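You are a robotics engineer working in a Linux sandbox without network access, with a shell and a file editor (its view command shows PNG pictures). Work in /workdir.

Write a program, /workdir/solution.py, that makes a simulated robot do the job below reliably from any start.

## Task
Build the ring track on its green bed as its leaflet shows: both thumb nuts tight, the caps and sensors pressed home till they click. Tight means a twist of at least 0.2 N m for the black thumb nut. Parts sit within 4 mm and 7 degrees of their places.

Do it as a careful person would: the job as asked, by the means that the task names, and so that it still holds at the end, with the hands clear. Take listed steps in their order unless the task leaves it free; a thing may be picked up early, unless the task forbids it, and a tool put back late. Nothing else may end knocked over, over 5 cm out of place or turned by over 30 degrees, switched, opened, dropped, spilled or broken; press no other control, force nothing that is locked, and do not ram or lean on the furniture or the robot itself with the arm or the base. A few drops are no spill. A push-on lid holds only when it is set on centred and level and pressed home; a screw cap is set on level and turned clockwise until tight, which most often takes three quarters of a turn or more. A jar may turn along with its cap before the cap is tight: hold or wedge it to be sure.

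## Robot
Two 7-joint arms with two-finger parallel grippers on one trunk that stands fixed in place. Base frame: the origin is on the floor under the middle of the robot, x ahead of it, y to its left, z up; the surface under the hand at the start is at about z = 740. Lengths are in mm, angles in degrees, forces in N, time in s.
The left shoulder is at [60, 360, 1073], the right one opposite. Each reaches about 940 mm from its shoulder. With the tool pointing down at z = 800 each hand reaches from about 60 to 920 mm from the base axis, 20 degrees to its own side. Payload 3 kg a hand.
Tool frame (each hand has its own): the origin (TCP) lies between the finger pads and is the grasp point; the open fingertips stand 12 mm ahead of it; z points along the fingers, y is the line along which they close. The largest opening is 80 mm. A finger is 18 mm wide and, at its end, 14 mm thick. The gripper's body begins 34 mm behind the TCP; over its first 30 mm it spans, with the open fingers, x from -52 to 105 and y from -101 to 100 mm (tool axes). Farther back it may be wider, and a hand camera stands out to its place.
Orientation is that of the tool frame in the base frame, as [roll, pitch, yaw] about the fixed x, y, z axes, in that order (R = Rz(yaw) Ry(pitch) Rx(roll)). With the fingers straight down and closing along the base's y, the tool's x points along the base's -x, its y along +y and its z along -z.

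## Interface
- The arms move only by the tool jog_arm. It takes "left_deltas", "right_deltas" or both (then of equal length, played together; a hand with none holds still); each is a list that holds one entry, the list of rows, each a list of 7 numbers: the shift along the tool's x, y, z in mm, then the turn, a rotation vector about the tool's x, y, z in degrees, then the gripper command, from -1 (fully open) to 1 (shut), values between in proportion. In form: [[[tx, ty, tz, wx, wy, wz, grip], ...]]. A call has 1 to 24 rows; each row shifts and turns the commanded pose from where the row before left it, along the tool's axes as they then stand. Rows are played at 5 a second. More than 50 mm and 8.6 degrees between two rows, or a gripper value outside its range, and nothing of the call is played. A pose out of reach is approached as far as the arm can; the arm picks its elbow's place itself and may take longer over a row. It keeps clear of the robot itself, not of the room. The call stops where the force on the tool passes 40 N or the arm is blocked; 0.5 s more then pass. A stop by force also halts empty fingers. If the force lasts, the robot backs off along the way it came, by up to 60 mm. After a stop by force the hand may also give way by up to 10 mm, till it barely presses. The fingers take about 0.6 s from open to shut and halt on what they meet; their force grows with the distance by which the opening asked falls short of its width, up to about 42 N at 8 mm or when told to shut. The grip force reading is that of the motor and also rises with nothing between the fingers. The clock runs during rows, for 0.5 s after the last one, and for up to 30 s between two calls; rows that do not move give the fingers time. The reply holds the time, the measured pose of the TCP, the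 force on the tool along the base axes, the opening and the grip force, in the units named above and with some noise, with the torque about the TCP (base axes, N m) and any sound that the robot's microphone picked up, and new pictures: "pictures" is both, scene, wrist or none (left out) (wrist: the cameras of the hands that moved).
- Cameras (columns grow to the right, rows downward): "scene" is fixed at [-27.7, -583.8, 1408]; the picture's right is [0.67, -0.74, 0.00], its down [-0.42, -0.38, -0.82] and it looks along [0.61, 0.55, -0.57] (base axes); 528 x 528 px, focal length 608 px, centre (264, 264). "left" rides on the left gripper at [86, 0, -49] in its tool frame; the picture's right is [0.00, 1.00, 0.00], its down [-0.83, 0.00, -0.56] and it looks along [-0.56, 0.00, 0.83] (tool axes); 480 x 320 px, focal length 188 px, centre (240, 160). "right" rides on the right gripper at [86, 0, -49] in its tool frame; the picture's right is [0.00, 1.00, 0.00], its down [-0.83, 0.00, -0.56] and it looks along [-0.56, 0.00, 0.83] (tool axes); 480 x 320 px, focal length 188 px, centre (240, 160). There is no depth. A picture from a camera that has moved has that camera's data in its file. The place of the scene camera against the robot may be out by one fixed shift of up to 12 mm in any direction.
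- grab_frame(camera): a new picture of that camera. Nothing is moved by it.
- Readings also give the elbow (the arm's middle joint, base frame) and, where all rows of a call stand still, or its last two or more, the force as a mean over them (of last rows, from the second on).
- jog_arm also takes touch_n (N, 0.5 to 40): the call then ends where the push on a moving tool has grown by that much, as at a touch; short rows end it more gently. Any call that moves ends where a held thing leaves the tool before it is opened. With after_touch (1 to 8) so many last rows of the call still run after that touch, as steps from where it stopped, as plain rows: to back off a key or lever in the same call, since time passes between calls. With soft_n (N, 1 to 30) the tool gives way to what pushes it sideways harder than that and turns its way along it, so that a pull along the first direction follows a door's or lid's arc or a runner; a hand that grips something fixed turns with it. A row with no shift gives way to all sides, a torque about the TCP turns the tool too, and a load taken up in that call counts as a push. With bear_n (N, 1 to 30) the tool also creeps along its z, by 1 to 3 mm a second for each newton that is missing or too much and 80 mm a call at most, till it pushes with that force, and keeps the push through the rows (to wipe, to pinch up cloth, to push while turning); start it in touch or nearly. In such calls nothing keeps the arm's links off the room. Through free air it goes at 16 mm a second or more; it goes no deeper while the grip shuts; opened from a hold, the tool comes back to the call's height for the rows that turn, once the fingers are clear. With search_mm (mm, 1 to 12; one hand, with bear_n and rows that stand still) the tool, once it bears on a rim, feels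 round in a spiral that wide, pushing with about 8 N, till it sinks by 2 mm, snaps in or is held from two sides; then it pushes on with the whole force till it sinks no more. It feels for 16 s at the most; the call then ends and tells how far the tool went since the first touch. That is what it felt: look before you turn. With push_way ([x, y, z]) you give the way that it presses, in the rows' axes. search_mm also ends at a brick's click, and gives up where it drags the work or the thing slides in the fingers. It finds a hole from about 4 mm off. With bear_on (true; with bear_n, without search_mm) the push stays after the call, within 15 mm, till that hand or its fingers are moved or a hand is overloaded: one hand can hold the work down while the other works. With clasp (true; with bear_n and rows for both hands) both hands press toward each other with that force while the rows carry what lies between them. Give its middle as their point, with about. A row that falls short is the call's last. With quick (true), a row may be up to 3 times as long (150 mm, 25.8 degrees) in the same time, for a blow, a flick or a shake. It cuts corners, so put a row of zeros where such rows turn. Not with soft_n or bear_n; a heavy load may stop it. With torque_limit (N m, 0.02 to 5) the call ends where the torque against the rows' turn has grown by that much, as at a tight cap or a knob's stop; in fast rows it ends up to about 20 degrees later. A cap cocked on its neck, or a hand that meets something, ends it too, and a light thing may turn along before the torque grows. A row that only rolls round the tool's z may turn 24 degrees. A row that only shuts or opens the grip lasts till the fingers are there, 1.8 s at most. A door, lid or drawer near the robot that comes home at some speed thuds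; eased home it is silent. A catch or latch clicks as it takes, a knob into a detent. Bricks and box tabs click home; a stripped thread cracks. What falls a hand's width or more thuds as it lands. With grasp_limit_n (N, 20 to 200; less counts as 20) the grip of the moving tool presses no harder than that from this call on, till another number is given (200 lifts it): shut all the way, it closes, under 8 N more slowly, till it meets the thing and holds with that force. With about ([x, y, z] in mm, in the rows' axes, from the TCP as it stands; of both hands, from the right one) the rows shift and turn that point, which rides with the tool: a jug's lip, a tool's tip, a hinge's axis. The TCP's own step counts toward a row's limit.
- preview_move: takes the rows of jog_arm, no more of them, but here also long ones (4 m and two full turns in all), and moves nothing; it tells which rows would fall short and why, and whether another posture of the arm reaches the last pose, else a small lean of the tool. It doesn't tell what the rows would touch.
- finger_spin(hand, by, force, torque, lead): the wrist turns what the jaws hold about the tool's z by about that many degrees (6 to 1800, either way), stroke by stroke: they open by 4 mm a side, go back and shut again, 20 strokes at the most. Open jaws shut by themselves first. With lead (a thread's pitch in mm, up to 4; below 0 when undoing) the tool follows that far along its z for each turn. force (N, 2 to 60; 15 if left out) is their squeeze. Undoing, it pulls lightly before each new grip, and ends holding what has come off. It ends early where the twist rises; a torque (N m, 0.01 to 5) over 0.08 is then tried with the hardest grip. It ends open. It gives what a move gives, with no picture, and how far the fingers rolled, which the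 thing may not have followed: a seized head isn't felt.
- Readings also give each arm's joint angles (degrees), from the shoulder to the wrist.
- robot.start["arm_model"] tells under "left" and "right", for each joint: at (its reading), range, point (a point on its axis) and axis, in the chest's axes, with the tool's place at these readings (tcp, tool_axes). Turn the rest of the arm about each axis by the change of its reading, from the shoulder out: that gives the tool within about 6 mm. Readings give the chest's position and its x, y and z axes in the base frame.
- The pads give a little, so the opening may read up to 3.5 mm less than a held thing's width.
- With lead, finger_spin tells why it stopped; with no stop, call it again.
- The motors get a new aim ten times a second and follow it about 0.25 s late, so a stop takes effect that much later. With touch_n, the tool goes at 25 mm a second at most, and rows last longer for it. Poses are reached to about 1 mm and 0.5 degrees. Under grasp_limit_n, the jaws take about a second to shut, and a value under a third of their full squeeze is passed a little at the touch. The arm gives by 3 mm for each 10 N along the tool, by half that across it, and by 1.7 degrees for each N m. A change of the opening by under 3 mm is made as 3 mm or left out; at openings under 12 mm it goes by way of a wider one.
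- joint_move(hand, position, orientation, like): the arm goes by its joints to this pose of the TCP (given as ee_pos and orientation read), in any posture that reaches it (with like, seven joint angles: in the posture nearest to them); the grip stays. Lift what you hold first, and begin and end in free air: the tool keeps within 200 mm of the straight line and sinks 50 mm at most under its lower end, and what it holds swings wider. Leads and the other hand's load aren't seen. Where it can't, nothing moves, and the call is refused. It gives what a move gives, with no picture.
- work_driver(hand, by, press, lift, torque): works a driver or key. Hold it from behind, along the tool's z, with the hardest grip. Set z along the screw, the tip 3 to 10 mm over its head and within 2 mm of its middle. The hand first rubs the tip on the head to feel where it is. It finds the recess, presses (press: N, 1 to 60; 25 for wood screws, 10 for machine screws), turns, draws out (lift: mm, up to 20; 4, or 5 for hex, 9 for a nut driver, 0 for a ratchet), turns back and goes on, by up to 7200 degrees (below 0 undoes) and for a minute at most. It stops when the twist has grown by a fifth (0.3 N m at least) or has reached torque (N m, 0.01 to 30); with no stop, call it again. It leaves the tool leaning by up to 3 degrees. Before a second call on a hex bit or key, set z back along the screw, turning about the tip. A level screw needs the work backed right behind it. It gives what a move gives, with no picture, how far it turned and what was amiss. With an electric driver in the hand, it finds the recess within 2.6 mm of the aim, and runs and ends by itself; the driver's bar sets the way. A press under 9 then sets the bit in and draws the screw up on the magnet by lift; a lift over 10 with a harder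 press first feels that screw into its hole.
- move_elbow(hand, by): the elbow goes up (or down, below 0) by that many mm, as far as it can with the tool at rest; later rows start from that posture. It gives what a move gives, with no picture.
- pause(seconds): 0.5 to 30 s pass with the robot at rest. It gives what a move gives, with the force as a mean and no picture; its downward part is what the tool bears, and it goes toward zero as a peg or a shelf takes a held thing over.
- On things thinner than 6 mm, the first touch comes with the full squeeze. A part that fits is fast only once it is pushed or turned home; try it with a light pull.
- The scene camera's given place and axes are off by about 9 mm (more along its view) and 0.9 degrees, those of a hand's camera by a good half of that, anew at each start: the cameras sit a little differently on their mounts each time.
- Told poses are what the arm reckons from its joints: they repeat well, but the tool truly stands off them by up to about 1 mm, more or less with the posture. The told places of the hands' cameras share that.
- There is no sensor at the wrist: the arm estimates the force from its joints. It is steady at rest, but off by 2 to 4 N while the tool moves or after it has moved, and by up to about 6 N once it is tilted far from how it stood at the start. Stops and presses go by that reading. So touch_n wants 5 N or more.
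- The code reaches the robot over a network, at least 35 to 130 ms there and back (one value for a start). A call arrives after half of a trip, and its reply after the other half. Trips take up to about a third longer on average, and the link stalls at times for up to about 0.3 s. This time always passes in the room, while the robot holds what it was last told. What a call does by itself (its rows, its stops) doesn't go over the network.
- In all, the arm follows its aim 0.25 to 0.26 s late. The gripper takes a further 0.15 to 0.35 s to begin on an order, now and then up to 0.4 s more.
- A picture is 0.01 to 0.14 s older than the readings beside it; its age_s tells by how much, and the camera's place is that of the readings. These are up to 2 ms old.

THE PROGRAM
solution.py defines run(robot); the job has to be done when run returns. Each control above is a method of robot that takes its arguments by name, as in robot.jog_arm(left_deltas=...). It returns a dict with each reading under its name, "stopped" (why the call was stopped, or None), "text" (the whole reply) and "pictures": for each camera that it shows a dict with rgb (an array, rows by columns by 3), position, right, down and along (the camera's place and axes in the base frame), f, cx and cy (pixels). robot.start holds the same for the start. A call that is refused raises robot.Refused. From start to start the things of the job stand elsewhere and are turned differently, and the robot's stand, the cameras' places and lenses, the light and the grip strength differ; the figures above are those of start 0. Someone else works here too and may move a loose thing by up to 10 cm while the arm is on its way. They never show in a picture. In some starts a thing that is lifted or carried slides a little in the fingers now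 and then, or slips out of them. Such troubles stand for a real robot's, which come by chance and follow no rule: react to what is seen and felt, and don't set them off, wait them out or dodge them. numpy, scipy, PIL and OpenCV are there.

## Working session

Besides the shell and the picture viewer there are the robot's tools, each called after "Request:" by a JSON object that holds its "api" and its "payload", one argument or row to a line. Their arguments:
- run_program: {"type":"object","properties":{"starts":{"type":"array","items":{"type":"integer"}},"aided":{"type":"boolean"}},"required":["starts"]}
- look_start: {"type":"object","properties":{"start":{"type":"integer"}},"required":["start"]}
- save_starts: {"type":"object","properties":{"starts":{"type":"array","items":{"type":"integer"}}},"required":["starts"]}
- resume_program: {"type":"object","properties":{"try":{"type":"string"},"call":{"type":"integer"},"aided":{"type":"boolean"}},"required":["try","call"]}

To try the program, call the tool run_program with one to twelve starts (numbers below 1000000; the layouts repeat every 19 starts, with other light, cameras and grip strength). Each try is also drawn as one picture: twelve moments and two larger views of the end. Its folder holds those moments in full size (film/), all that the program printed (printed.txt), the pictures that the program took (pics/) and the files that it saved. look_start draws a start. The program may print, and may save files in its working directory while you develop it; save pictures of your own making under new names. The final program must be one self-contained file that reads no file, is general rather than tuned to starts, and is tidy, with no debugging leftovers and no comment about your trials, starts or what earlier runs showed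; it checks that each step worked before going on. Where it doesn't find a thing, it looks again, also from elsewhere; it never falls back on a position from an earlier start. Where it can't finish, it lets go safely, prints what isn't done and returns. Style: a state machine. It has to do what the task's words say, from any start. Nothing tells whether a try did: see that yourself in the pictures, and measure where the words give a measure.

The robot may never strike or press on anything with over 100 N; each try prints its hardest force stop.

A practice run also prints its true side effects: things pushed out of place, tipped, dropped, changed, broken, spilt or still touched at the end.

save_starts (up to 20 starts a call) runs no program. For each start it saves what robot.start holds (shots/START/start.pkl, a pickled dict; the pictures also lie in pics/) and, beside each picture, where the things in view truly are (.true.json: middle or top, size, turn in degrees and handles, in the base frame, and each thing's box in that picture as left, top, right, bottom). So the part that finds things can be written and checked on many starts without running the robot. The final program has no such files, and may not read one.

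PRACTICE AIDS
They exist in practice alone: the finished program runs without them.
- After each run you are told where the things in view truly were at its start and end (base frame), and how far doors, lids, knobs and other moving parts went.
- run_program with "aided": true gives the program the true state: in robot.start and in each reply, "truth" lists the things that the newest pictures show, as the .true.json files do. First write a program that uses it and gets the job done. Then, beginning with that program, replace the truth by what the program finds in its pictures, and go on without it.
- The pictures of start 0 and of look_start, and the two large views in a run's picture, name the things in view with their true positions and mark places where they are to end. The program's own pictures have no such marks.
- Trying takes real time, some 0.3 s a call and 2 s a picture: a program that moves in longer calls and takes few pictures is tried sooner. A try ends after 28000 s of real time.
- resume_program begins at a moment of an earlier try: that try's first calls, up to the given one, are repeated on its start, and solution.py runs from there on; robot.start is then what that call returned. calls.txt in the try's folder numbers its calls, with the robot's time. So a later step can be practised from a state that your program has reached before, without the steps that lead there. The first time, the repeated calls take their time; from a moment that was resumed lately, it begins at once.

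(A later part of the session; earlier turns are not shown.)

Request:
{"api": "run_program", "payload": {
  "starts": [173,174,175,176,177,178],
  "aided": true
}}

```text
start 173: the program ran to its end; ended at 1302 s after 598 calls; force stops 0; side effects: none; picture: runs/042_start173/film.png
truly, at the start (base frame, mm): leaf spring middle [424.0, -36.0, 780.0], turned -90.0 degrees; leaf spring middle [472.0, -40.0, 780.0], turned -90.0 degrees; magnet coil middle [591.0, 55.0, 760.0], turned 154.0 degrees; balance weight middle [468.0, -103.0, 749.0], turned -162.0 degrees; balance weight middle [351.0, -117.0, 749.0], turned -76.0 degrees; track carrier middle [588.0, 296.0, 768.0], turned -61.0 degrees; ring chute middle [370.0, 118.0, 750.0], turned -123.0 degrees; cover rail middle [414.0, 350.0, 744.0], turned -157.0 degrees; end stop middle [573.0, -127.0, 747.0], turned -47.0 degrees; weight cap middle [552.0, -210.0, 746.0], turned -27.0 degrees; weight cap middle [417.0, -118.0, 746.0], turned 87.0 degrees; black thumb nut middle [701.0, -196.0, 749.0], turned 11.0 degrees; black thumb nut middle [429.0, -182.0, 749.0], turned -172.0 degrees; ring sensor middle [301.0, -168.0, 748.0], turned 49.0 degrees; ring sensor middle [375.0, -216.0, 748.0], turned 27.0 degrees; ring track leaflet middle [756.0, 140.0, 873.0], turned -90.0 degrees
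truly, at the end (base frame, mm): leaf spring middle [494.0, 87.0, 797.0], turned -90.0 degrees; leaf spring middle [494.0, 193.0, 797.0], turned -90.0 degrees; magnet coil middle [494.0, 140.0, 780.0], turned -90.0 degrees; balance weight middle [494.0, 46.0, 769.0], turned -117.0 degrees; balance weight middle [494.0, 234.0, 769.0], turned 29.0 degrees; track carrier middle [495.0, 132.0, 843.0], turned -90.0 degrees; ring chute middle [495.0, 129.0, 854.0], turned -90.0 degrees; cover rail middle [494.0, 139.0, 858.0], turned -90.0 degrees; end stop middle [495.0, 32.0, 860.0], turned -91.0 degrees; weight cap middle [494.0, 46.0, 786.0], turned 34.0 degrees; weight cap middle [494.0, 234.0, 786.0], turned 71.0 degrees; black thumb nut middle [505.0, 168.0, 871.0], turned 44.0 degrees; black thumb nut middle [505.0, 96.0, 871.0], turned 175.0 degrees; ring sensor middle [486.0, 60.0, 871.0], turned 60.0 degrees; ring sensor middle [486.0, 217.0, 871.0], turned 71.0 degrees; thrust washer middle [359.0, -414.0, 744.0], turned -90.0 degrees
carry: injected drop
carry: injected drop
carry: injected drop
The ring track is built.

start 174: the program ran to its end; ended at 1090 s after 467 calls; force stops 0; side effects: none; picture: runs/042_start174/film.png
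truly, at the start (base frame, mm): leaf spring middle [574.0, -36.0, 780.0], turned -90.0 degrees; leaf spring middle [622.0, -40.0, 780.0], turned -90.0 degrees; magnet coil middle [759.0, -169.0, 760.0], turned 155.0 degrees; balance weight middle [726.0, 111.0, 749.0], turned -153.0 degrees; balance weight middle [480.0, 33.0, 749.0], turned -176.0 degrees; track carrier middle [565.0, 293.0, 768.0], turned 1.0 degrees; ring chute middle [680.0, 387.0, 750.0], turned 1.0 degrees; cover rail middle [660.0, 464.0, 744.0], turned -3.0 degrees; end stop middle [575.0, -187.0, 747.0], turned -60.0 degrees; weight cap middle [537.0, 188.0, 746.0], turned 162.0 degrees; weight cap middle [516.0, -28.0, 746.0], turned -109.0 degrees; black thumb nut middle [758.0, 8.0, 749.0], turned -160.0 degrees; black thumb nut middle [633.0, -112.0, 749.0], turned -27.0 degrees; ring sensor middle [742.0, 201.0, 748.0], turned -71.0 degrees; ring sensor middle [699.0, -215.0, 748.0], turned 44.0 degrees; roller cap middle [579.0, -267.0, 746.0], turned -90.0 degrees
truly, at the end (base frame, mm): leaf spring middle [644.0, 87.0, 797.0], turned -90.0 degrees; leaf spring middle [644.0, 193.0, 797.0], turned -90.0 degrees; magnet coil middle [644.0, 140.0, 780.0], turned -180.0 degrees; balance weight middle [644.0, 46.0, 769.0], turned 149.0 degrees; balance weight middle [644.0, 234.0, 769.0], turned -85.0 degrees; track carrier middle [644.0, 132.0, 843.0], turned -90.0 degrees; ring chute middle [644.0, 130.0, 854.0], turned -90.0 degrees; cover rail middle [643.0, 139.0, 858.0], turned -90.0 degrees; end stop middle [660.0, 2.0, 751.0], turned 156.0 degrees; weight cap middle [644.0, 234.0, 786.0], turned 117.0 degrees; weight cap middle [644.0, 46.0, 786.0], turned -48.0 degrees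; black thumb nut middle [654.0, 96.0, 871.0], turned -12.0 degrees; black thumb nut middle [654.0, 168.0, 871.0], turned -1.0 degrees; ring sensor middle [742.0, 201.0, 748.0], turned -71.0 degrees; ring sensor middle [699.0, -215.0, 748.0], turned 44.0 degrees; ring track leaflet middle [906.0, 140.0, 873.0], turned -90.0 degrees
carry: injected drop
carry: injected drop
carry: injected drop
Giving up: too many tries to find a way to take the stop
Not done: stop, left sensor, right sensor

start 175: the program ran to its end; ended at 1777 s after 1016 calls; force stops 7, the hardest at 40 N; side effects: none; picture: runs/042_start175/film.png
truly, at the start (base frame, mm): leaf spring middle [574.0, -36.0, 780.0], turned -90.0 degrees; leaf spring middle [622.0, -40.0, 780.0], turned -90.0 degrees; magnet coil middle [835.0, -129.0, 760.0], turned 67.0 degrees; balance weight middle [563.0, 67.0, 749.0], turned -178.0 degrees; balance weight middle [621.0, -135.0, 749.0], turned -97.0 degrees; track carrier middle [508.0, 239.0, 768.0], turned -126.0 degrees; ring chute middle [639.0, 372.0, 750.0], turned -5.0 degrees; cover rail middle [625.0, 459.0, 744.0], turned -5.0 degrees; end stop middle [487.0, 45.0, 747.0], turned 141.0 degrees; weight cap middle [634.0, -84.0, 746.0], turned 28.0 degrees; weight cap middle [485.0, -88.0, 746.0], turned -113.0 degrees; black thumb nut middle [719.0, 88.0, 749.0], turned -15.0 degrees; black thumb nut middle [690.0, -2.0, 749.0], turned 32.0 degrees; ring sensor middle [511.0, 135.0, 748.0], turned -56.0 degrees; ring sensor middle [723.0, 144.0, 748.0], turned 75.0 degrees; roller cap middle [579.0, -267.0, 746.0], turned -90.0 degrees
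truly, at the end (base frame, mm): leaf spring middle [644.0, 87.0, 797.0], turned -90.0 degrees; leaf spring middle [644.0, 193.0, 797.0], turned -90.0 degrees; magnet coil middle [644.0, 140.0, 780.0], turned 0.0 degrees; balance weight middle [644.0, 234.0, 769.0], turned -107.0 degrees; balance weight middle [644.0, 46.0, 769.0], turned -23.0 degrees; track carrier middle [469.0, 243.0, 768.0], turned -90.0 degrees; ring chute middle [463.0, 241.0, 792.0], turned -90.0 degrees; cover rail middle [625.0, 459.0, 744.0], turned -5.0 degrees; end stop middle [487.0, 45.0, 747.0], turned 141.0 degrees; weight cap middle [644.0, 46.0, 786.0], turned 10.0 degrees; weight cap middle [644.0, 234.0, 786.0], turned -140.0 degrees; black thumb nut middle [565.0, 150.0, 749.0], turned -14.0 degrees; black thumb nut middle [537.0, -171.0, 749.0], turned 84.0 degrees; ring sensor middle [511.0, 135.0, 748.0], turned -56.0 degrees; ring sensor middle [460.0, 389.0, 748.0], turned -180.0 degrees; thrust washer middle [509.0, -414.0, 744.0], turned -90.0 degrees
lift: the left arm was stopped: stopped in row 4 (left hand): the held thing left the tool; the commanded pose
carry: injected drop
Giving up: too many tries to find a part again
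Not done: chute, rail, left nut, right nut, stop, left sensor, right sensor

start 176: the program ran to its end; ended at 715 s after 380 calls; force stops 0; side effects: none; picture: runs/042_start176/film.png
truly, at the start (base frame, mm): leaf spring middle [524.0, -36.0, 780.0], turned -90.0 degrees; leaf spring middle [572.0, -40.0, 780.0], turned -90.0 degrees; magnet coil middle [645.0, -85.0, 760.0], turned -20.0 degrees; balance weight middle [578.0, -188.0, 749.0], turned 89.0 degrees; balance weight middle [714.0, 144.0, 749.0], turned -24.0 degrees; track carrier middle [496.0, 112.0, 768.0], turned -111.0 degrees; ring chute middle [567.0, 329.0, 750.0], turned 23.0 degrees; cover rail middle [579.0, 455.0, 744.0], turned -177.0 degrees; end stop middle [548.0, -103.0, 747.0], turned -150.0 degrees; weight cap middle [459.0, -108.0, 746.0], turned -109.0 degrees; weight cap middle [736.0, -178.0, 746.0], turned 7.0 degrees; black thumb nut middle [682.0, 57.0, 749.0], turned -75.0 degrees; black thumb nut middle [632.0, -187.0, 749.0], turned 138.0 degrees; ring sensor middle [717.0, -9.0, 748.0], turned 135.0 degrees; ring sensor middle [714.0, -61.0, 748.0], turned 17.0 degrees; ring track leaflet middle [856.0, 140.0, 873.0], turned -90.0 degrees
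truly, at the end (base frame, mm): leaf spring middle [594.0, 87.0, 797.0], turned -90.0 degrees; leaf spring middle [594.0, 193.0, 797.0], turned -90.0 degrees; magnet coil middle [594.0, 140.0, 780.0], turned -91.0 degrees; balance weight middle [594.0, 46.0, 769.0], turned 12.0 degrees; balance weight middle [594.0, 234.0, 769.0], turned 38.0 degrees; track carrier middle [589.0, 112.0, 835.0], turned -95.0 degrees; ring chute middle [567.0, 329.0, 750.0], turned 23.0 degrees; cover rail middle [579.0, 455.0, 744.0], turned -177.0 degrees; end stop middle [548.0, -103.0, 747.0], turned -150.0 degrees; weight cap middle [594.0, 234.0, 786.0], turned -135.0 degrees; weight cap middle [594.0, 46.0, 786.0], turned 68.0 degrees; black thumb nut middle [682.0, 57.0, 749.0], turned -75.0 degrees; black thumb nut middle [632.0, -187.0, 749.0], turned 138.0 degrees; ring sensor middle [412.0, 191.0, 748.0], turned 151.0 degrees; ring sensor middle [714.0, -61.0, 748.0], turned 17.0 degrees; thrust washer middle [459.0, -414.0, 744.0], turned -90.0 degrees
carry: injected drop
Giving up: too many tries to find the missing parts
Not done: carrier, chute, rail, left nut, right nut, stop, left sensor, right sensor

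start 177: the program ran to its end; ended at 606 s after 351 calls; force stops 0; side effects: none; picture: runs/042_start177/film.png
truly, at the start (base frame, mm): leaf spring middle [474.0, -136.0, 780.0], turned -90.0 degrees; leaf spring middle [522.0, -140.0, 780.0], turned -90.0 degrees; magnet coil middle [393.0, -149.0, 760.0], turned 26.0 degrees; balance weight middle [384.0, -229.0, 749.0], turned 129.0 degrees; balance weight middle [622.0, -100.0, 749.0], turned 9.0 degrees; track carrier middle [435.0, 214.0, 768.0], turned -13.0 degrees; ring chute middle [545.0, 294.0, 750.0], turned -1.0 degrees; cover rail middle [574.0, 357.0, 744.0], turned 0.0 degrees; end stop middle [655.0, -222.0, 747.0], turned -70.0 degrees; weight cap middle [643.0, -23.0, 746.0], turned 142.0 degrees; weight cap middle [377.0, 104.0, 746.0], turned -108.0 degrees; black thumb nut middle [761.0, -225.0, 749.0], turned -80.0 degrees; black thumb nut middle [401.0, 33.0, 749.0], turned 73.0 degrees; ring sensor middle [459.0, 108.0, 748.0], turned -133.0 degrees; ring sensor middle [424.0, -69.0, 748.0], turned 47.0 degrees; ring track leaflet middle [790.0, 46.0, 873.0], turned -87.0 degrees
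truly, at the end (base frame, mm): leaf spring middle [544.0, -13.0, 797.0], turned -90.0 degrees; leaf spring middle [544.0, 93.0, 797.0], turned -90.0 degrees; magnet coil middle [544.0, 40.0, 780.0], turned 87.0 degrees; balance weight middle [544.0, 134.0, 769.0], turned -126.0 degrees; balance weight middle [544.0, -54.0, 769.0], turned -131.0 degrees; track carrier middle [449.0, 50.0, 761.0], turned -79.0 degrees; ring chute middle [545.0, 294.0, 750.0], turned -1.0 degrees; cover rail middle [574.0, 357.0, 744.0], turned 0.0 degrees; end stop middle [655.0, -222.0, 747.0], turned -70.0 degrees; weight cap middle [544.0, -54.0, 786.0], turned -172.0 degrees; weight cap middle [544.0, 134.0, 786.0], turned -92.0 degrees; black thumb nut middle [761.0, -225.0, 749.0], turned -80.0 degrees; black thumb nut middle [401.0, 33.0, 749.0], turned 73.0 degrees; ring sensor middle [480.0, 172.0, 748.0], turned 154.0 degrees; ring sensor middle [424.0, -69.0, 748.0], turned 47.0 degrees; ring track leaflet middle [790.0, 46.0, 873.0], turned -87.0 degrees
carry: injected drop
Giving up: too many tries to find the missing parts
Not done: carrier, chute, rail, left nut, right nut, stop, left sensor, right sensor

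start 178: the program ran to its end; ended at 1696 s after 761 calls; force stops 0; side effects: none; picture: runs/042_start178/film.png
truly, at the start (base frame, mm): leaf spring middle [574.0, -186.0, 780.0], turned -90.0 degrees; leaf spring middle [622.0, -190.0, 780.0], turned -90.0 degrees; magnet coil middle [562.0, -6.0, 760.0], turned 61.0 degrees; balance weight middle [722.0, -23.0, 749.0], turned 39.0 degrees; balance weight middle [592.0, -323.0, 749.0], turned -75.0 degrees; track carrier middle [680.0, 159.0, 768.0], turned 166.0 degrees; ring chute middle [725.0, 244.0, 750.0], turned -179.0 degrees; cover rail middle [653.0, 310.0, 744.0], turned -3.0 degrees; end stop middle [504.0, -318.0, 747.0], turned -38.0 degrees; weight cap middle [503.0, -151.0, 746.0], turned -107.0 degrees; weight cap middle [512.0, -100.0, 746.0], turned 57.0 degrees; black thumb nut middle [700.0, -227.0, 749.0], turned 174.0 degrees; black thumb nut middle [479.0, -195.0, 749.0], turned 79.0 degrees; ring sensor middle [611.0, -399.0, 748.0], turned 92.0 degrees; ring sensor middle [695.0, -393.0, 748.0], turned 79.0 degrees; roller cap middle [579.0, -417.0, 746.0], turned -90.0 degrees
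truly, at the end (base frame, mm): leaf spring middle [644.0, -63.0, 797.0], turned -90.0 degrees; leaf spring middle [644.0, 43.0, 797.0], turned -90.0 degrees; magnet coil middle [644.0, -10.0, 780.0], turned 180.0 degrees; balance weight middle [644.0, -104.0, 769.0], turned -35.0 degrees; balance weight middle [644.0, 84.0, 769.0], turned -32.0 degrees; track carrier middle [645.0, -18.0, 843.0], turned -90.0 degrees; ring chute middle [645.0, -20.0, 854.0], turned -90.0 degrees; cover rail middle [645.0, -11.0, 858.0], turned -91.0 degrees; end stop middle [644.0, -118.0, 860.0], turned 90.0 degrees; weight cap middle [644.0, -104.0, 786.0], turned -152.0 degrees; weight cap middle [644.0, 84.0, 786.0], turned 27.0 degrees; black thumb nut middle [654.0, -54.0, 871.0], turned 131.0 degrees; black thumb nut middle [655.0, 18.0, 871.0], turned 130.0 degrees; ring sensor middle [638.0, 67.0, 871.0], turned -144.0 degrees; ring track leaflet middle [906.0, -10.0, 873.0], turned -90.0 degrees; roller cap middle [579.0, -417.0, 746.0], turned -90.0 degrees
carry: injected drop
carry: injected drop
carry: injected drop
carry: injected drop
carry: injected drop
Giving up: too many tries to find a way to take the right sensor
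Not done: right sensor
```

```bash
cd /workdir && ls && wc -l src/*.py && python dev/brief.py 042 | head -150
```

```text
bd
build.py
dev
lg
pics
resume.txt
runs
sheet.py
shots
show.py
solution.py
src
src_016
src_023
src_041
start0
sub.py
tr.py
v
   193 src/a_geometry.py
   182 src/b_models.py
   295 src/c_vision.py
   254 src/d_finder.py
   185 src/e_arm.py
   253 src/f_plan.py
    56 src/g_steps.py
   129 src/h_world.py
   165 src/i_planner.py
   528 src/z_machine.py
  2240 total
042_start173 INJECT drop chute [41 -26 164] | found chute[4 -139 10] tilt0 | INJECT drop rail [-39 -14 165] | found rail[-39 -16 117] tilt0 | INJECT drop left nut [146 -29 165] | found nut[113 -70 11] tilt57 | nut [113 -70 11] ASIDE to [296.4 -26.3] right cost 11.5 | found nut[285 -30 9] tilt0 | nut [286 -29 11] ASIDE to [290 -30] left cost 7.8 | found nut[259 15 9] tilt180 | nut [259 15 9] ASIDE to [294.2 -37.3] left cost 26.5 | found nut[294 -41 11] tilt57 | nut [294 -41 11] ASIDE to [290 -40] left cost 7.7 | found nut[291 -40 9] tilt0 | spins 1000 900 235! 1140 900 88! 

042_start174 INJECT drop carrier [-153 -79 61] | found carrier[-152 -79 27] tilt0 | INJECT drop chute [-13 3 164] | found chute[-5 -106 10] tilt0 | chute [-5 -106 10] ASIDE to [40 -180] left cost 15.0 | found chute[39 -180 10] tilt0 | nut [133 114 9] ASIDE to [0 -160] left cost 6.9 | found nut[0 -159 9] tilt0 | INJECT drop stop [181 -23 122] | found stop[139 16 11] tilt90 | choose->search stop call 453 | found stop[139 16 11] tilt90 | choose->search stop call 459 | found stop[139 16 11] tilt90 | Giving up: too many tries to find a way to take the stop @choose stop call 465 | Not done: stop, left sensor, right sensor @finish stop call 465 | spins 1120 900 111! 980 900 245! 

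042_start175 nut [141 46 9] ASIDE to [310 -110] left cost 7.0 | found nut[310 -108 9] tilt0 | nut [52 76 9] ASIDE to [-250 -180] left cost 4.8 | SLIP @lift coil call 83 | found nut[52 67 9] tilt0 | sensor [-4 79 8] ASIDE to [-233.5 -180 ] left cost 12.9 | found sensor[-249 -184 8] tilt90 | nut [52 67 9] ASIDE to [-10 -80] left cost 3.3 | found nut[-10 -79 9] tilt0 | INJECT drop chute [10 -1 164] | found chute[10 1 115] tilt15 | grasp->search chute call 370 | found chute[12 -2 112] tilt5 | insert chute call 404 | check->search chute call 414 | found chute[12 -0 118] tilt4 | insert chute call 432 | found nut[-10 -79 9] tilt0 missing ['chute'] | search->search chute call 444 | found chute[-116 -175 5] tilt177 | choose->search chute call 466 | found chute[-105 -178 15] tilt177 | chute [-105 -178 15] ASIDE to [-99.5 -180 ] left cost 1.6 | chute [-113 -180 18] ASIDE to [-99.5 -180 ] left cost 1.0 | grasp->search chute call 488 | found chute[-110 -177 16] tilt177 | chute [-110 -177 16] ASIDE to [-100.5 -180 ] left cost 1.2 | chute [-102 -180 17] ASIDE to [-100.5 -180 ] left cost 1.4 | grasp->search chute call 510 | found chute[-105 -176 15] tilt177 | chute [-105 -176 15] ASIDE to [-99.5 -180 ] left cost 1.6 | chute [-115 -180 18] ASIDE to [-99.5 -180 ] left cost 1.0 | grasp->search chute call 532 | found chute[-104 -176 15] tilt177 | chute [-104 -176 15] ASIDE to [-99.5 -180 ] left cost 1.6 | grasp->search chute call 547 | found chute[-106 -175 15] tilt177 | chute [-106 -175 15] ASIDE to [-99.5 -180 ] left cost 1.6 | grasp->search chute call 564 | found chute[-105 -175 15] tilt177 | chute [-105 -175 15] ASIDE to [-99.5 -180 ] left cost 1.6 | chute [-113 -178 18] ASIDE to [-99.5 -180 ] left cost 1.0 | grasp->search chute call 586 | found chute[-104 -175 15] tilt177 | chute [-104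 -175 15] ASIDE to [-99.5 -180 ] left cost 1.6 | chute [-110 -179 17] ASIDE to [-99.5 -180 ] left cost 1.0 | grasp->search chute call 610 | found chute[-105 -175 15] tilt177 | chute [-105 -175 15] ASIDE to [-99.5 -180 ] left cost 1.6 | chute [-114 -178 18] ASIDE to [-99.5 -180 ] left cost 1.0 | grasp->search chute call 632 | found chute[-105 -175 15] tilt177 | chute [-105 -175 15] ASIDE to [-99.5 -180 ] left cost 1.6 | grasp->search chute call 649 | found chute[-105 -175 15] tilt177 | chute [-105 -175 15] ASIDE to [-99.5 -180 ] left cost 1.6 | chute [-112 -178 18] ASIDE to [-99.5 -180 ] left cost 1.0 | grasp->search chute call 671 | found chute[-109 -175 15] tilt177 | chute [-109 -175 15] ASIDE to [-100.5 -180 ] left cost 1.2 | chute [-102 -177 16] ASIDE to [-100.5 -180 ] left cost 1.4 | chute [-95 -178 10] ASIDE to [-100.5 -180 ] left cost 1.6 | grasp->search chute call 700 | found chute[-105 -174 15] tilt177 | chute [-105 -174 15] ASIDE to [-99.5 -180 ] left cost 1.6 | chute [-112 -178 17] ASIDE to [-99.5 -180 ] left cost 1.0 | grasp->search chute call 722 | found chute[-110 -174 15] tilt177 | chute [-110 -174 15] ASIDE to [-100.5 -180 ] left cost 1.2 | grasp->search chute call 739 | found chute[-106 -174 15] tilt177 | chute [-106 -174 15] ASIDE to [-99.5 -180 ] left cost 1.6 | chute [-111 -177 17] ASIDE to [-99.5 -180 ] left cost 1.0 | grasp->search chute call 761 | found chute[-109 -174 15] tilt177 | chute [-109 -174 15] ASIDE to [-100.5 -180 ] left cost 1.2 | chute [-102 -177 16] ASIDE to [-100.5 -180 ] left cost 1.4 | grasp->search chute call 785 | found chute[-105 -174 15] tilt177 | chute [-105 -174 15] ASIDE to [-99.5 -180 ] left cost 1.5 | chute [-109 -177 17] ASIDE to [-99.5 -180 ] left cost 1.0 | grasp->search chute call 807 | found chute[-106 -174 15] tilt177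 | chute [-106 -174 15] ASIDE to [-99.5 -180 ] left cost 1.6 | chute [-112 -176 19] ASIDE to [-99.5 -180 ] left cost 1.0 | grasp->search chute call 831 | found chute[-105 -173 15] tilt177 | chute [-105 -173 15] ASIDE to [-99.5 -180 ] left cost 1.5 | chute [-114 -177 18] ASIDE to [-99.5 -180 ] left cost 1.0 | grasp->search chute call 853 | found chute[-106 -173 15] tilt177 | chute [-106 -173 15] ASIDE to [-99.5 -180 ] left cost 1.5 | grasp->search chute call 870 | found chute[-105 -173 15] tilt177 | chute [-105 -173 15] ASIDE to [-99.5 -180 ] left cost 1.5 | chute [-113 -176 18] ASIDE to [-99.5 -180 ] left cost 1.0 | grasp->search chute call 892 | found chute[-110 -173 15] tilt177 | chute [-110 -173 15] ASIDE to [-100.5 -180 ] left cost 1.2 | grasp->search chute call 909 | found chute[-105 -173 15] tilt177 | chute [-105 -173 15] ASIDE to [-99.5 -180 ] left cost 1.5 | chute [-112 -176 18] ASIDE to [-99.5 -180 ] left cost 1.0 | grasp->search chute call 931 | found chute[-110 -173 15] tilt177 | chute [-110 -173 15] ASIDE to [-100.5 -180 ] left cost 1.2 | grasp->search chute call 948 | found chute[-106 -173 15] tilt177 | chute [-106 -173 15] ASIDE to [-99.5 -180 ] left cost 1.5 | chute [-107 -175 18] ASIDE to [-99.5 -180 ] left cost 1.0 | grasp->search chute call 970 | found chute[-106 -172 15] tilt177 | chute [-106 -172 15] ASIDE to [-99.5 -180 ] left cost 1.5 | chute [-112 -175 17] ASIDE to [-99.5 -180 ] left cost 1.0 | chute [-103 -178 13] ASIDE to [-99.5 -180 ] left cost 1.0 | grasp->search chute call 999 | found chute[-106 -172 15] tilt177 | chute [-106 -172 15] ASIDE to [-99.5 -180 ] left cost 1.5 | grasp->search chute call 1014 | Giving up: too many tries to find a part again @search chute call 1014 | Not done: chute, rail, left nut, right nut, stop, left sensor, right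 sensor @finish chute call 1014 | spins 

042_start176 sensor [149 123 8] ASIDE to [-35.7 -188.2] left cost 17.1 | found sensor[-51 -182 8] tilt90 | INJECT drop carrier [56 0 138] | found sensor[-51 -182 8] tilt90 missing ['carrier'] | search->search carrier call 266 | found sensor[-51 -182 8] tilt90 missing ['carrier'] | choose->search carrier call 288 | found sensor[-51 -182 8] tilt90 missing ['carrier'] | choose->search carrier call 310 | found sensor[-51 -182 8] tilt90 missing ['carrier'] | choose->search carrier call 332 | found sensor[-51 -182 8] tilt90 missing ['carrier'] | choose->search carrier call 356 | found sensor[-51 -182 8] tilt90 missing ['carrier'] | choose->search carrier call 378 | Giving up: too many tries to find the missing parts @search carrier call 378 | Not done: carrier, chute, rail, left nut, right nut, stop, left sensor, right sensor @finish carrier call 378 | spins 

042_start177 INJECT drop carrier [-16 -18 137] | found sensor[109 -120 8] tilt90 missing ['carrier'] | search->search carrier call 237 | found sensor[109 -120 8] tilt90 missing ['carrier'] | choose->search carrier call 259 | found sensor[109 -120 8] tilt90 missing ['carrier'] | choose->search carrier call 281 | found sensor[109 -120 8] tilt90 missing ['carrier'] | choose->search carrier call 305 | found sensor[109 -120 8] tilt90 missing ['carrier'] | choose->search carrier call 327 | found sensor[109 -120 8] tilt90 missing ['carrier'] | choose->search carrier call 349 | Giving up: too many tries to find the missing parts @search carrier call 349 | Not done: carrier, chute, rail, left nut, right nut, stop, left sensor, right sensor @finish carrier call 349 | spins 

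042_start178 survey missing ['sensor'] | survey->search coil call 49 | found sensor[389 -33 4] tilt93 | INJECT drop chute [-176 -56 131] | found chute[-170 -101 10] tilt0 | INJECT drop rail [-262 -82 95] | found rail[-256 -22 4] tilt0 | nut [217 55 9] ASIDE to [70 -160] right cost 4.2 | found nut[68 -159 9] tilt0 | INJECT drop right nut [64 -139 78] | found nut[67 -139 9] tilt0 | INJECT drop stop [171 -44 125] | found stop[169 -45 28] tilt0 | stop [169 -45 28] ASIDE to [70 -170] right cost 7.6 | found stop[69 -171 7] tilt0 | sensor [383 49 8] ASIDE to [298.2 -85.7] right cost 8.6 | found sensor[291 -101 8] tilt90 | sensor [389 -33 4] ASIDE to [314.3 -21.8] right cost 21.6 | found sensor[301 -35 8] tilt90 | sensor [301 -35 8] final left cost 31.7 UNREACH | sensor [301 -35 8] ASIDE to [308.2 -25.7] right cost 16.9 | found sensor[301 -41 8] tilt90 | INJECT drop right sensor [136 -15 165] | found sensor[-93 29 29] tilt90 | choose->search right sensor call 657 | found sensor[68 2 48] tilt0 | choose->search right sensor call 664 | found missing ['sensor'] | search->search right sensor call 671 | found missing ['sensor'] | choose->search right sensor call 693 | found missing ['sensor'] | choose->search right sensor call 715 | found missing ['sensor'] | choose->search right sensor call 737 | found sensor[66 15 68] tilt90 | Giving up: too many tries to find a way to take the right sensor @choose right sensor call 759 | Not done: right sensor @finish right sensor call 759 | spins 1130 900 88! 1130 900 111! 
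```

```bash
cd /workdir && cat src/z_machine.py
```

```text
# ----------------------------------------------------------------------------------------------
# The state machine
# ----------------------------------------------------------------------------------------------

NUT_TORQUES = (0.33, 0.33, 0.33, 0.33, 0.28, 0.25)
NUT_THREAD = 7.6
NUT_PITCH = 1.25
SNAP_FORCES = (15, 23, 30)
MOST_TRIES = 14
BED_VIEWS = [(0, -20, 200, 0, 0), (0, -55, 125, 0, -18), (20, 0, 130, 50, 0), (0, 10, 140, 0, 18),
             (0, 0, 130, -80, 0)]
SURVEY_POINTS = [(-70, 80), (-220, 50), (-220, -170), (-70, -170), (80, -170), (230, -170),
                 (380, -170), (380, 60), (230, 60), (80, 80)]


class State(enum.Enum):
    """Each value names the Builder's method that does the state's work and returns the next."""
    FIND_BED = "find_bed"
    CALIBRATE = "calibrate"
    SURVEY = "survey"
    CHOOSE = "choose"
    SEARCH = "search"
    APPROACH = "approach"
    DRAG = "drag"
    GRASP = "grasp"
    LOOSEN = "loosen"
    LIFT = "lift"
    CARRY = "carry"
    TURN_OVER = "turn_over"
    SET_DOWN = "set_down"
    INSERT = "insert"
    TIGHTEN = "tighten"
    CHECK = "check"
    RECOVER = "recover"
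    FINISH = "finish"
    END = None


class Stuck(Exception):
    """The job can't be brought any farther."""


class Builder:
    def __init__(self, robot):
        self.troubles = (Blocked, robot.Refused, ValueError, cv2.error)
        self.arms = [Arm(robot, "left"), Arm(robot, "right")]
        self.steps = leaflet_steps()
        self.world = self.planner = self.plan = None
        self.final_move = False
        self.lost_at = []
        self.tries = collections.Counter()

    def run(self):
        state = State.FIND_BED
        while state is not State.END:
            try:
                state = getattr(self, state.value)()
            except self.troubles as trouble:
                print(f"{state.value}: {trouble}")
                state = State.RECOVER
            except Stuck as trouble:
                print(f"Giving up: {trouble}")
                state = State.FINISH

    # --- helpers ---

    @property
    def step(self):
        return next((step for step in self.steps if not step.done), None)

    @property
    def needed(self):
        return collections.Counter(step.kind.name for step in self.steps if not step.done)

    @property
    def missing(self):
        return [name for name, count in self.needed.items() if len(self.world.stock(KINDS[name])) < count]

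    def attempt(self, what, most=MOST_TRIES):
        """Count a try at something within the present step; returns how many went before."""
        self.tries[self.step, what] += 1
        if self.tries[self.step, what] > most:
            raise Stuck(f"too many tries to {what}")
        return self.tries[self.step, what] - 1

    def use(self, arm):
        """Park the other arm, and bring this one into a good posture."""
        for other in self.arms:
            if other is not arm and not other.parked:
                self.straighten(other)
                self.park(other)
        self.arm = arm
        self.straighten(arm)
        return arm

    def park(self, arm):
        self.travel(arm, shift(300, 430 * arm.outward, 1030) @ DOWN)
        arm.parked = True

    def straighten(self, arm):
        if arm.twisted:
            with contextlib.suppress(OutOfReach):
                self.travel(arm, shift(300, 230 * arm.outward, 1060) @ DOWN)
            if arm.pose[0, 3] < 380 and arm.pose[2, 3] > 1000:
                arm.unwind()

    def travel(self, arm, goal):
        if not self.world:
            arm.move(goal)
            return
        load = [self.plan.thing] if arm.holding else []
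        solids = self.plan.loaded_hand if load else hand_solids(round(max(arm.width, arm.opening)))
        corners = self.world.obstacles(*load).route(arm, arm.aim, goal, solids)
        if not corners:
            arm.out_of_reach.append(goal)
            raise OutOfReach(f"the {arm.side} arm has no clear way")
        arm.move(*corners)

    def look_at(self, points, yaw=0):
        """Pictures from above these points of the table (in the bed's frame)."""
        views, obstacles = [], self.world.obstacles()
        for x, y in points:
            options = []
            for inward, back, arm in itertools.product((0, 60, 120, 180), (0, 60, 120), self.arms):
                spot = carry(self.world.bed, (x - inward * np.sign(x), y - back, 180))
                tool = shift(*spot) @ turn(z=yaw) @ shift(x=30) @ DOWN
                options.append(((inward + back) / 20 + arm.parked + arm.strain(tool), (arm, tool)))
            best = cheapest(options, lambda option: 20 * obstacles.crowding(option[1], OPEN), 40)
            if best:
                arm, tool = best[1]
                self.use(arm).opening = OPEN
                with contextlib.suppress(OutOfReach):
                    self.travel(arm, tool)
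                views.append(arm.look())
        return views

    def lose(self, *things):
        """These things aren't where they were thought to be."""
        self.lost_at += [carry(inv(self.world.bed), thing.middle)[:2] for thing in things]
        self.world.loose = [thing for thing in self.world.loose if thing not in things]
        return State.SEARCH

    def off_place(self, pose):
        """Where the planned thing, with that pose, is from the present step's place."""
        return (carry(pose, self.plan.thing.kind.shape.middle)
                - carry(self.arm.bed @ self.step.place, self.step.kind.shape.middle))

    def let_go(self):
        """Open a little and draw back the way the hand came."""
        arm = self.arm
        if arm.opening == 0:
            arm.open(arm.width + 9)
        arm.move(shift(*40 * arm.bed[:3, :3] @ self.plan.way) @ arm.aim, step=15)

    def measure_grip(self, doubt=0.04):
        """Look at how the part sits in the fingers now. Returns the picture and how sure that is."""
        plan, view = self.plan, self.arm.look()
        if not self.arm.holding:
            raise Blocked(f"the {plan.thing.kind.name} slipped out")
        finder, doubt = self.world.finder([view], plan.thing), doubt + 0.08 * plan.edge_on
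        sure, held = finder.in_hand(plan.thing.kind, inv(plan.grip), inv(plan.first_grip), doubt)
        plan.grip = inv(held)
        return view, sure

    # --- getting to know the bench ---

    def find_bed(self):
        shift_x = (0, 120, -60)[self.attempt("find the bed", 3)]
        views = []
        for arm in self.arms:
            arm.move(shift(300 + shift_x, 200 * arm.outward, 1080) @ DOWN)
            views.append(arm.look())
            learn_table_tone(views[-1:], shift(z=TABLE_Z), (450, -250), (750, 250))
        bed = find_bed(views)
        for arm in self.arms:
            arm.bed = bed
        return State.FIND_BED if bed is None else State.CALIBRATE

    def calibrate(self):
        for arm in reversed(self.arms):
            side, views = self.use(arm).outward, []
            inward = unit((arm.shoulder - arm.bed[:3, 3]) * (1, 1, 0))
            for x, y, z, yaw, lean in BED_VIEWS:
                tool = shift(*carry(arm.bed, (x * side, y, z))) @ turn(z=yaw * side) @ DOWN @ turn(y=lean)
                back = min(range(0, 241, 20), key=lambda by: by / 50 + arm.strain(shift(*by * inward) @ tool))
                with contextlib.suppress(OutOfReach):
                    arm.move(shift(*back * inward) @ tool)
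                views.append(arm.look())
            arm.move(views[0].tool)
            learn_table_tone(views, arm.bed, (-200, -150), (200, 130))
            bed = find_bed(views)
            mount, bed, share = calibrate(views, arm.bed if bed is None else bed)
            if share < 0.45:
                return State.FIND_BED
            arm.camera.mount, arm.bed = mount, bed
        if gap(*(arm.bed for arm in self.arms))[0] > 4:
            return State.FIND_BED
        self.world = World(self.arm.bed)
        self.planner = Planner(self.world, self.arms, self.steps)
        return State.SURVEY

    def survey(self):
        views = self.look_at(SURVEY_POINTS, (0, 20, -20, 0)[self.attempt("survey the bench", 4)])
        if not self.world.find_fixtures(views):
            return State.SURVEY
        self.world.find_parts(views, self.needed, strayed=False, enough=0.45)
        self.world.find_clutter(views)
        return State.SEARCH if self.missing else State.CHOOSE

    def search(self):
        """Look round where things were lost, or else over the whole bench, each time turned anew."""
        world, step, nearby, rounds = self.world, self.step, bool(self.lost_at), 0
        if nearby:
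            self.attempt("find a part again", 30)
            x, y = self.lost_at[-1]
            views = self.look_at([(x - 60, y - 50), (x + 60, y - 50), (x, y + 40)])
            self.lost_at.pop()
        else:
            rounds = self.attempt("find the missing parts", 5)
            views = self.look_at(SURVEY_POINTS, (25, -25, 50, -50, 0)[rounds])
        self.lose(*world.moved(views))
        world.find_at(views, step.kind, [world.bed @ step.place], self.needed[step.kind.name], strayed=True)
        world.find_parts(views, self.needed, strayed=True, enough=0.5 - 0.03 * rounds)
        world.find_clutter(views)
        if not self.missing:
            self.lost_at = []
        return State.SEARCH if self.missing and (nearby or self.lost_at) else State.CHOOSE

    # --- deciding what to move ---

    def choose(self):
        step = self.step
        if step is None:
            return State.FINISH
        if not self.world.stock(step.kind):
            return State.SEARCH
        early = self.attempt(f"plan for the {step.name}", 60) < 20
        room = early and self.planner.make_room(step)
        direct = not room and self.planner.place(step)
        self.plan, self.final_move = room or direct or self.planner.prepare(step), bool(direct)
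        if not self.plan:
            if self.attempt(f"find a way to take the {step.name}", 3) != 1:
                return self.lose(*self.world.stock(step.kind))
            self.world.clutter = []
            for arm in self.arms:
                arm.out_of_reach = []
            return State.CHOOSE
        self.use(self.plan.arm)
        return State.APPROACH if self.within_reach(self.plan) else State.CHOOSE

    def hover_height(self):
        return self.step.travel + 20 if self.final_move else 30

    def within_reach(self, plan):
        """Ask the arm whether it can go all the way; what it can't is barred from later plans."""
        arm, above = plan.arm, shift(z=75) @ plan.pick
        there = self.world.obstacles().route(arm, arm.aim, above, hand_solids(plan.opening))
        if not there or not arm.reaches(there + [plan.pick]):
            arm.out_of_reach.append(plan.pick)
            return False
        onward = self.world.obstacles(plan.thing).route(
            arm, shift(z=35) @ plan.pick, plan.place(self.hover_height()), plan.loaded_hand)
        if not onward or not arm.reaches(there + [plan.pick] + onward + [plan.place()]):
            arm.out_of_reach.append(plan.place())
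            return False
        return True

    # --- moving a part ---

    def approach(self):
        """Come down over the part, and see that it and its neighbours are still there.

        Where these close looks have twice been gainsaid by wider ones, the fingers decide."""
        arm, plan, thing, views = self.arm, self.plan, self.plan.thing, []
        wary = self.attempt("come down on a part", 15) % 3 < 2
        arm.opening = plan.opening
        self.travel(arm, shift(z=75) @ plan.pick)
        for height in (75, 30):
            arm.move(shift(z=height) @ plan.pick, step=25)
            views.append(arm.look())
            finder, before, expected = self.world.finder(views, thing), thing.pose, plan.pick
            spread = EDGE_ON if plan.edge_on else self.world.spread_of(thing)
            sure, pose = finder.follow(thing.kind, thing.pose, spread)
            if thing.strayed and len(views) > 1:
                spot = shift(*thing.middle[:2], thing.corners[:, 2].min()) @ turn(z=heading(pose[:3, 0]))
                other = finder.settle_anyhow(thing.kind, spot)
                sure, pose = other if other[0] > sure + 0.03 else (sure, pose)
                thing.strayed = False
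            if sure > 0.35 and finder.refine(views[-1:], thing.kind, pose, spread, (2, 1.5))[0] > 0.17:
                thing.pose = pose
            elif wary:
                return self.lose(thing)
            moved = wary and self.world.moved(views[-1:])
            if moved:
                return self.lose(*moved)
            if (angle_between(before[2, :3], thing.pose[2, :3]) > 8 or gap(expected, plan.pick)[1] > 30
                    or self.world.obstacles(thing).clearance(hand_solids(plan.opening), plan.pick) < 0):
                return State.CHOOSE
        del self.tries[self.step, "come down on a part"]
        return State.DRAG if plan.drags else State.GRASP

    def drag(self):
        arm, plan = self.arm, self.plan
        self.attempt("drag a part", 8)
        arm.feel([shift(z=15) @ plan.pick, shift(z=-8) @ plan.pick], 2, touch_n=6)
        arm.bear(7, -UP, 24, (plan.place() - plan.pick)[:3, 3] * (1, 1, 0))
        arm.move(shift(z=40) @ arm.aim, step=15)
        plan.thing.pose = self.world.bed @ plan.goal
        return self.lose(plan.thing)

    def grasp(self):
        arm, plan = self.arm, self.plan
        self.attempt("take a part", 30)
        flat = plan.thing.flat
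        arm.feel([shift(z=20) @ plan.pick, shift(z=-5 * flat) @ plan.pick], 2 if flat else 4,
                 touch_n=6 if flat else 10)
        if gap(arm.pose, plan.pick)[0] < 5 + 2 * flat:
            arm.open(0)
            if arm.holding and abs(arm.width - plan.width) < 4 + abs(plan.skew) / 5:
                on_stud = self.step.threaded and norm(self.off_place(plan.thing.pose)[:2]) < 4
                return State.LOOSEN if on_stud and self.final_move else State.LIFT
            arm.open(plan.opening)
        arm.move(shift(z=50) @ arm.aim, step=15)
        return self.lose(plan.thing)

    def lift(self):
        """Lift the part; one that is part way on is drawn off the way it goes on."""
        arm, step, by = self.arm, self.step, 35 * UP
        if norm(self.off_place(self.plan.thing.pose)) < 20:
            by = (step.travel + 10) * arm.bed[:3, :3] @ step.way
        arm.move(shift(*by) @ arm.aim, step=15)
        return State.CARRY

    def carry(self):
        """Bring the part over its goal; where it has slid too far for that, lay it down."""
        arm, plan = self.arm, self.plan
        unseen = self.measure_grip()[1] < 0.3 and not plan.edge_on
        if plan.thing.face_down:
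            return State.TURN_OVER
        if unseen and self.attempt("see the held part", 30) == 0 or not self.grip_suits():
            return self.put_aside()
        self.travel(arm, plan.place(self.hover_height()))
        return State.INSERT if self.final_move else State.SET_DOWN

    def turn_over(self):
        """Pass the part to the other hand, which takes it from its upper face and lays it down."""
        self.attempt("turn a part over", 6)
        giving, (meeting, taking) = self.plan, self.planner.hand_over(self.plan)
        self.travel(giving.arm, meeting @ giving.grip)
        self.measure_grip()
        taking.thing.pose = giving.arm.pose @ inv(giving.grip)
        taking.arm.opening = OPEN
        self.travel(taking.arm, taking.pick @ shift(z=-70))
        if not taking.arm.feel([taking.pick], 5, touch_n=10):
            taking.arm.open(taking.width + 8)
            taking.arm.open(0)
        self.plan, empty = (taking, giving.arm) if taking.arm.holding else (giving, taking.arm)
        self.arm = self.plan.arm
        empty.open(OPEN)
        empty.feel([empty.aim @ shift(z=-70)], 15)
        self.park(empty)
        return self.put_aside()

    def grip_suits(self):
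        """Whether the part can go to its goal as it now sits in the fingers."""
        plan, tool = self.plan, self.plan.place()
        if self.final_move and self.step.threaded:
            if norm(plan.grip[:2, 3]) > 1.5 or norm(lean_of(tool)) > 3:
                return False
        obstacles = self.world.obstacles(plan.thing)
        return (self.arm.strain(tool) < math.inf
                and obstacles.clearance(hand_solids(round(plan.width)), tool) > -1)

    def put_aside(self):
        """Carry the held part to a free spot, to take it anew from there."""
        self.attempt("put a part aside")
        plan = self.planner.lay_down(self.plan)
        if plan:
            self.plan, self.final_move = plan, False
        self.travel(self.arm, self.plan.place(self.hover_height()))
        return State.INSERT if self.final_move else State.SET_DOWN

    def set_down(self):
        arm, plan = self.arm, self.plan
        self.measure_grip()
        arm.feel([plan.place(20), plan.place(-8)], 2, touch_n=6)
        plan.thing.pose = self.world.bed @ plan.goal
        self.let_go()
        return self.lose(plan.thing)

    # --- fitting a part ---

    def aim_at_base(self, view):
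        """The tool's pose with the part at its place, by where the picture shows what it sits on."""
        plan, base = self.plan, self.world.named(self.step.base)
        held = Thing(plan.thing.kind, view.tool @ inv(plan.grip))
        expected = self.arm.bed @ inv(self.world.bed) @ base.pose
        finder = self.world.finder([view], base, plan.thing, more=[held])
        sure, pose = finder.refine([view], base.kind, expected, IN_PLACE, (3, 2, 1.5))
        trusted = sure > 0.45 and gap(pose, expected)[0] < 3
        return pose @ inv(expected) @ plan.place() if trusted else plan.place()

    def insert(self):
        """Line the part up, lower it by feel, and see that it has gone on before letting go."""
        arm, plan, step = self.arm, self.plan, self.step
        self.measure_grip()
        if self.attempt(f"fit the {step.name}") % 3 == 2 or not self.grip_suits():
            return self.put_aside()
        arm.move(plan.place(step.travel + 7), step=20)
        seat = self.aim_at_base(self.measure_grip()[0])
        out = arm.bed[:3, :3] @ step.way
        rest = NUT_THREAD if step.threaded else 0

        def height():
            return (arm.pose[:3, 3] - seat[:3, 3]) @ out - rest

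        arm.felt_home = False
        arm.feel([shift(*(step.travel + 3) * out) @ seat, shift(*(rest - 3) * out) @ seat], 2, touch_n=6)
        if height() > 3:
            arm.bear(8, -out, min(24, 5 + int(height() / 3)))
        if height() > (1.3 if rest else 3.5):
            arm.bear(10, -out, search_mm=1.5 if rest else 3)
        if step.snaps and height() < 5:
            self.press_home()
        if not arm.felt_home:
            self.measure_grip(0.25 if abs(height()) < 3 else 0.04)
            if norm(self.off_place(arm.pose @ inv(plan.grip))) > rest + np.clip(step.travel - 12, 4.5, 10):
                arm.move(shift(*(self.hover_height() - height()) * out) @ arm.aim, step=10)
                return State.CARRY if self.measure_grip()[1] > 0.4 or plan.edge_on else self.put_aside()
        if rest:
            return State.TIGHTEN
        self.let_go()
        return State.CHECK

    def press_home(self):
        """Press ever harder till it clicks; a last short shove goes beyond the force that can be asked."""
        arm, way = self.arm, self.arm.bed[:3, :3] @ self.step.push
        for force in SNAP_FORCES:
            if not arm.felt_home:
                arm.bear(force, way, 8)
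        if not arm.felt_home:
            arm.feel([shift(*2 * way) @ arm.aim], 0.4)

    def tighten(self):
        """Run the nut down the whole of its thread, till the twist asked for is reached."""
        arm, rolled = self.arm, 0.0
        for torque in NUT_TORQUES:
            stop = arm.spin(by=1800, force=40, torque=torque, lead=NUT_PITCH)
            rolled += arm.reply["fingers rolled"]
            arm.felt_home = "torque asked for" in stop and rolled / 360 * NUT_PITCH > NUT_THREAD - 2.5
            if arm.felt_home:
                break
        self.let_go()
        return State.CHECK

    def loosen(self):
        """Take a nut that didn't go home off its stud again."""
        self.attempt(f"undo the {self.step.name}", 10)
        self.arm.spin(by=-1800, force=40, torque=1, lead=-NUT_PITCH)
        return State.LIFT if self.arm.holding else State.LOOSEN

    def check(self):
        """See that the part sits at its place, with the hand clear."""
        arm, step, thing = self.arm, self.step, self.plan.thing
        views = [arm.look()]
        arm.opening = 60
        arm.move(shift(z=25) @ arm.aim)
        views.append(arm.look())
        goal = arm.bed @ self.plan.goal
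        sure, pose = self.world.finder(views, thing).refine(views, step.kind, goal, SEATED)
        if self.plan.edge_on:
            views = self.look_at([(step.place[0, 3] + aside, -30) for aside in (-60, 80)])
            finder = self.world.finder(views, thing)
            sure_askew, askew = finder.lean(step.kind, pose)
            if sure_askew > finder.refine(views, step.kind, pose, SEATED)[0] + 0.05:
                pose = askew
        thing.pose = self.world.bed @ step.place
        seen_home = sure > 0.35 and np.less(gap(pose, goal), (3.5, 6)).all()
        if not (arm.felt_home if step.snaps or step.threaded else seen_home):
            return self.lose(thing)
        print(f"The {step.name} is in place.")
        self.world.loose.remove(thing)
        self.world.fast.append(thing)
        step.done = True
        for each in self.arms:
            each.felt_home, each.out_of_reach = False, []
        return State.CHOOSE

    # --- trouble, and the end ---

    def recover(self):
        arm = self.arm
        self.attempt("get past a stop")
        if not self.world:
            return State.FIND_BED
        if not self.world.named("rack"):
            return State.SURVEY
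        if arm.opening == 0:
            arm.open(0)
            if not arm.holding:
                self.plan.thing.pose = arm.pose @ inv(self.plan.grip)
                self.lose(self.plan.thing)
                arm.open(20)
        arm.move(shift(z=20) @ arm.aim, step=10)
        return State.CARRY if arm.holding else State.SEARCH if self.lost_at else State.CHOOSE

    def finish(self):
        """Lay down what is still held, take the hand clear of the work, and tell how things stand."""
        arm = self.arm
        with contextlib.suppress(*self.troubles):
            aside = arm.holding and self.planner.lay_down(self.plan)
            if aside:
                self.plan = aside
                self.travel(arm, aside.place(30))
        with contextlib.suppress(*self.troubles):
            if arm.holding:
                arm.feel([shift(z=-200) @ arm.aim], 4, touch_n=6)
                self.let_go()
            if self.world:
                self.look_at([(0, -170)])
        undone = [step.name for step in self.steps if not step.done]
        print("Not done: " + ", ".join(undone) if undone else "The ring track is built.")
        return State.END


def run(robot):
    Builder(robot).run()
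```

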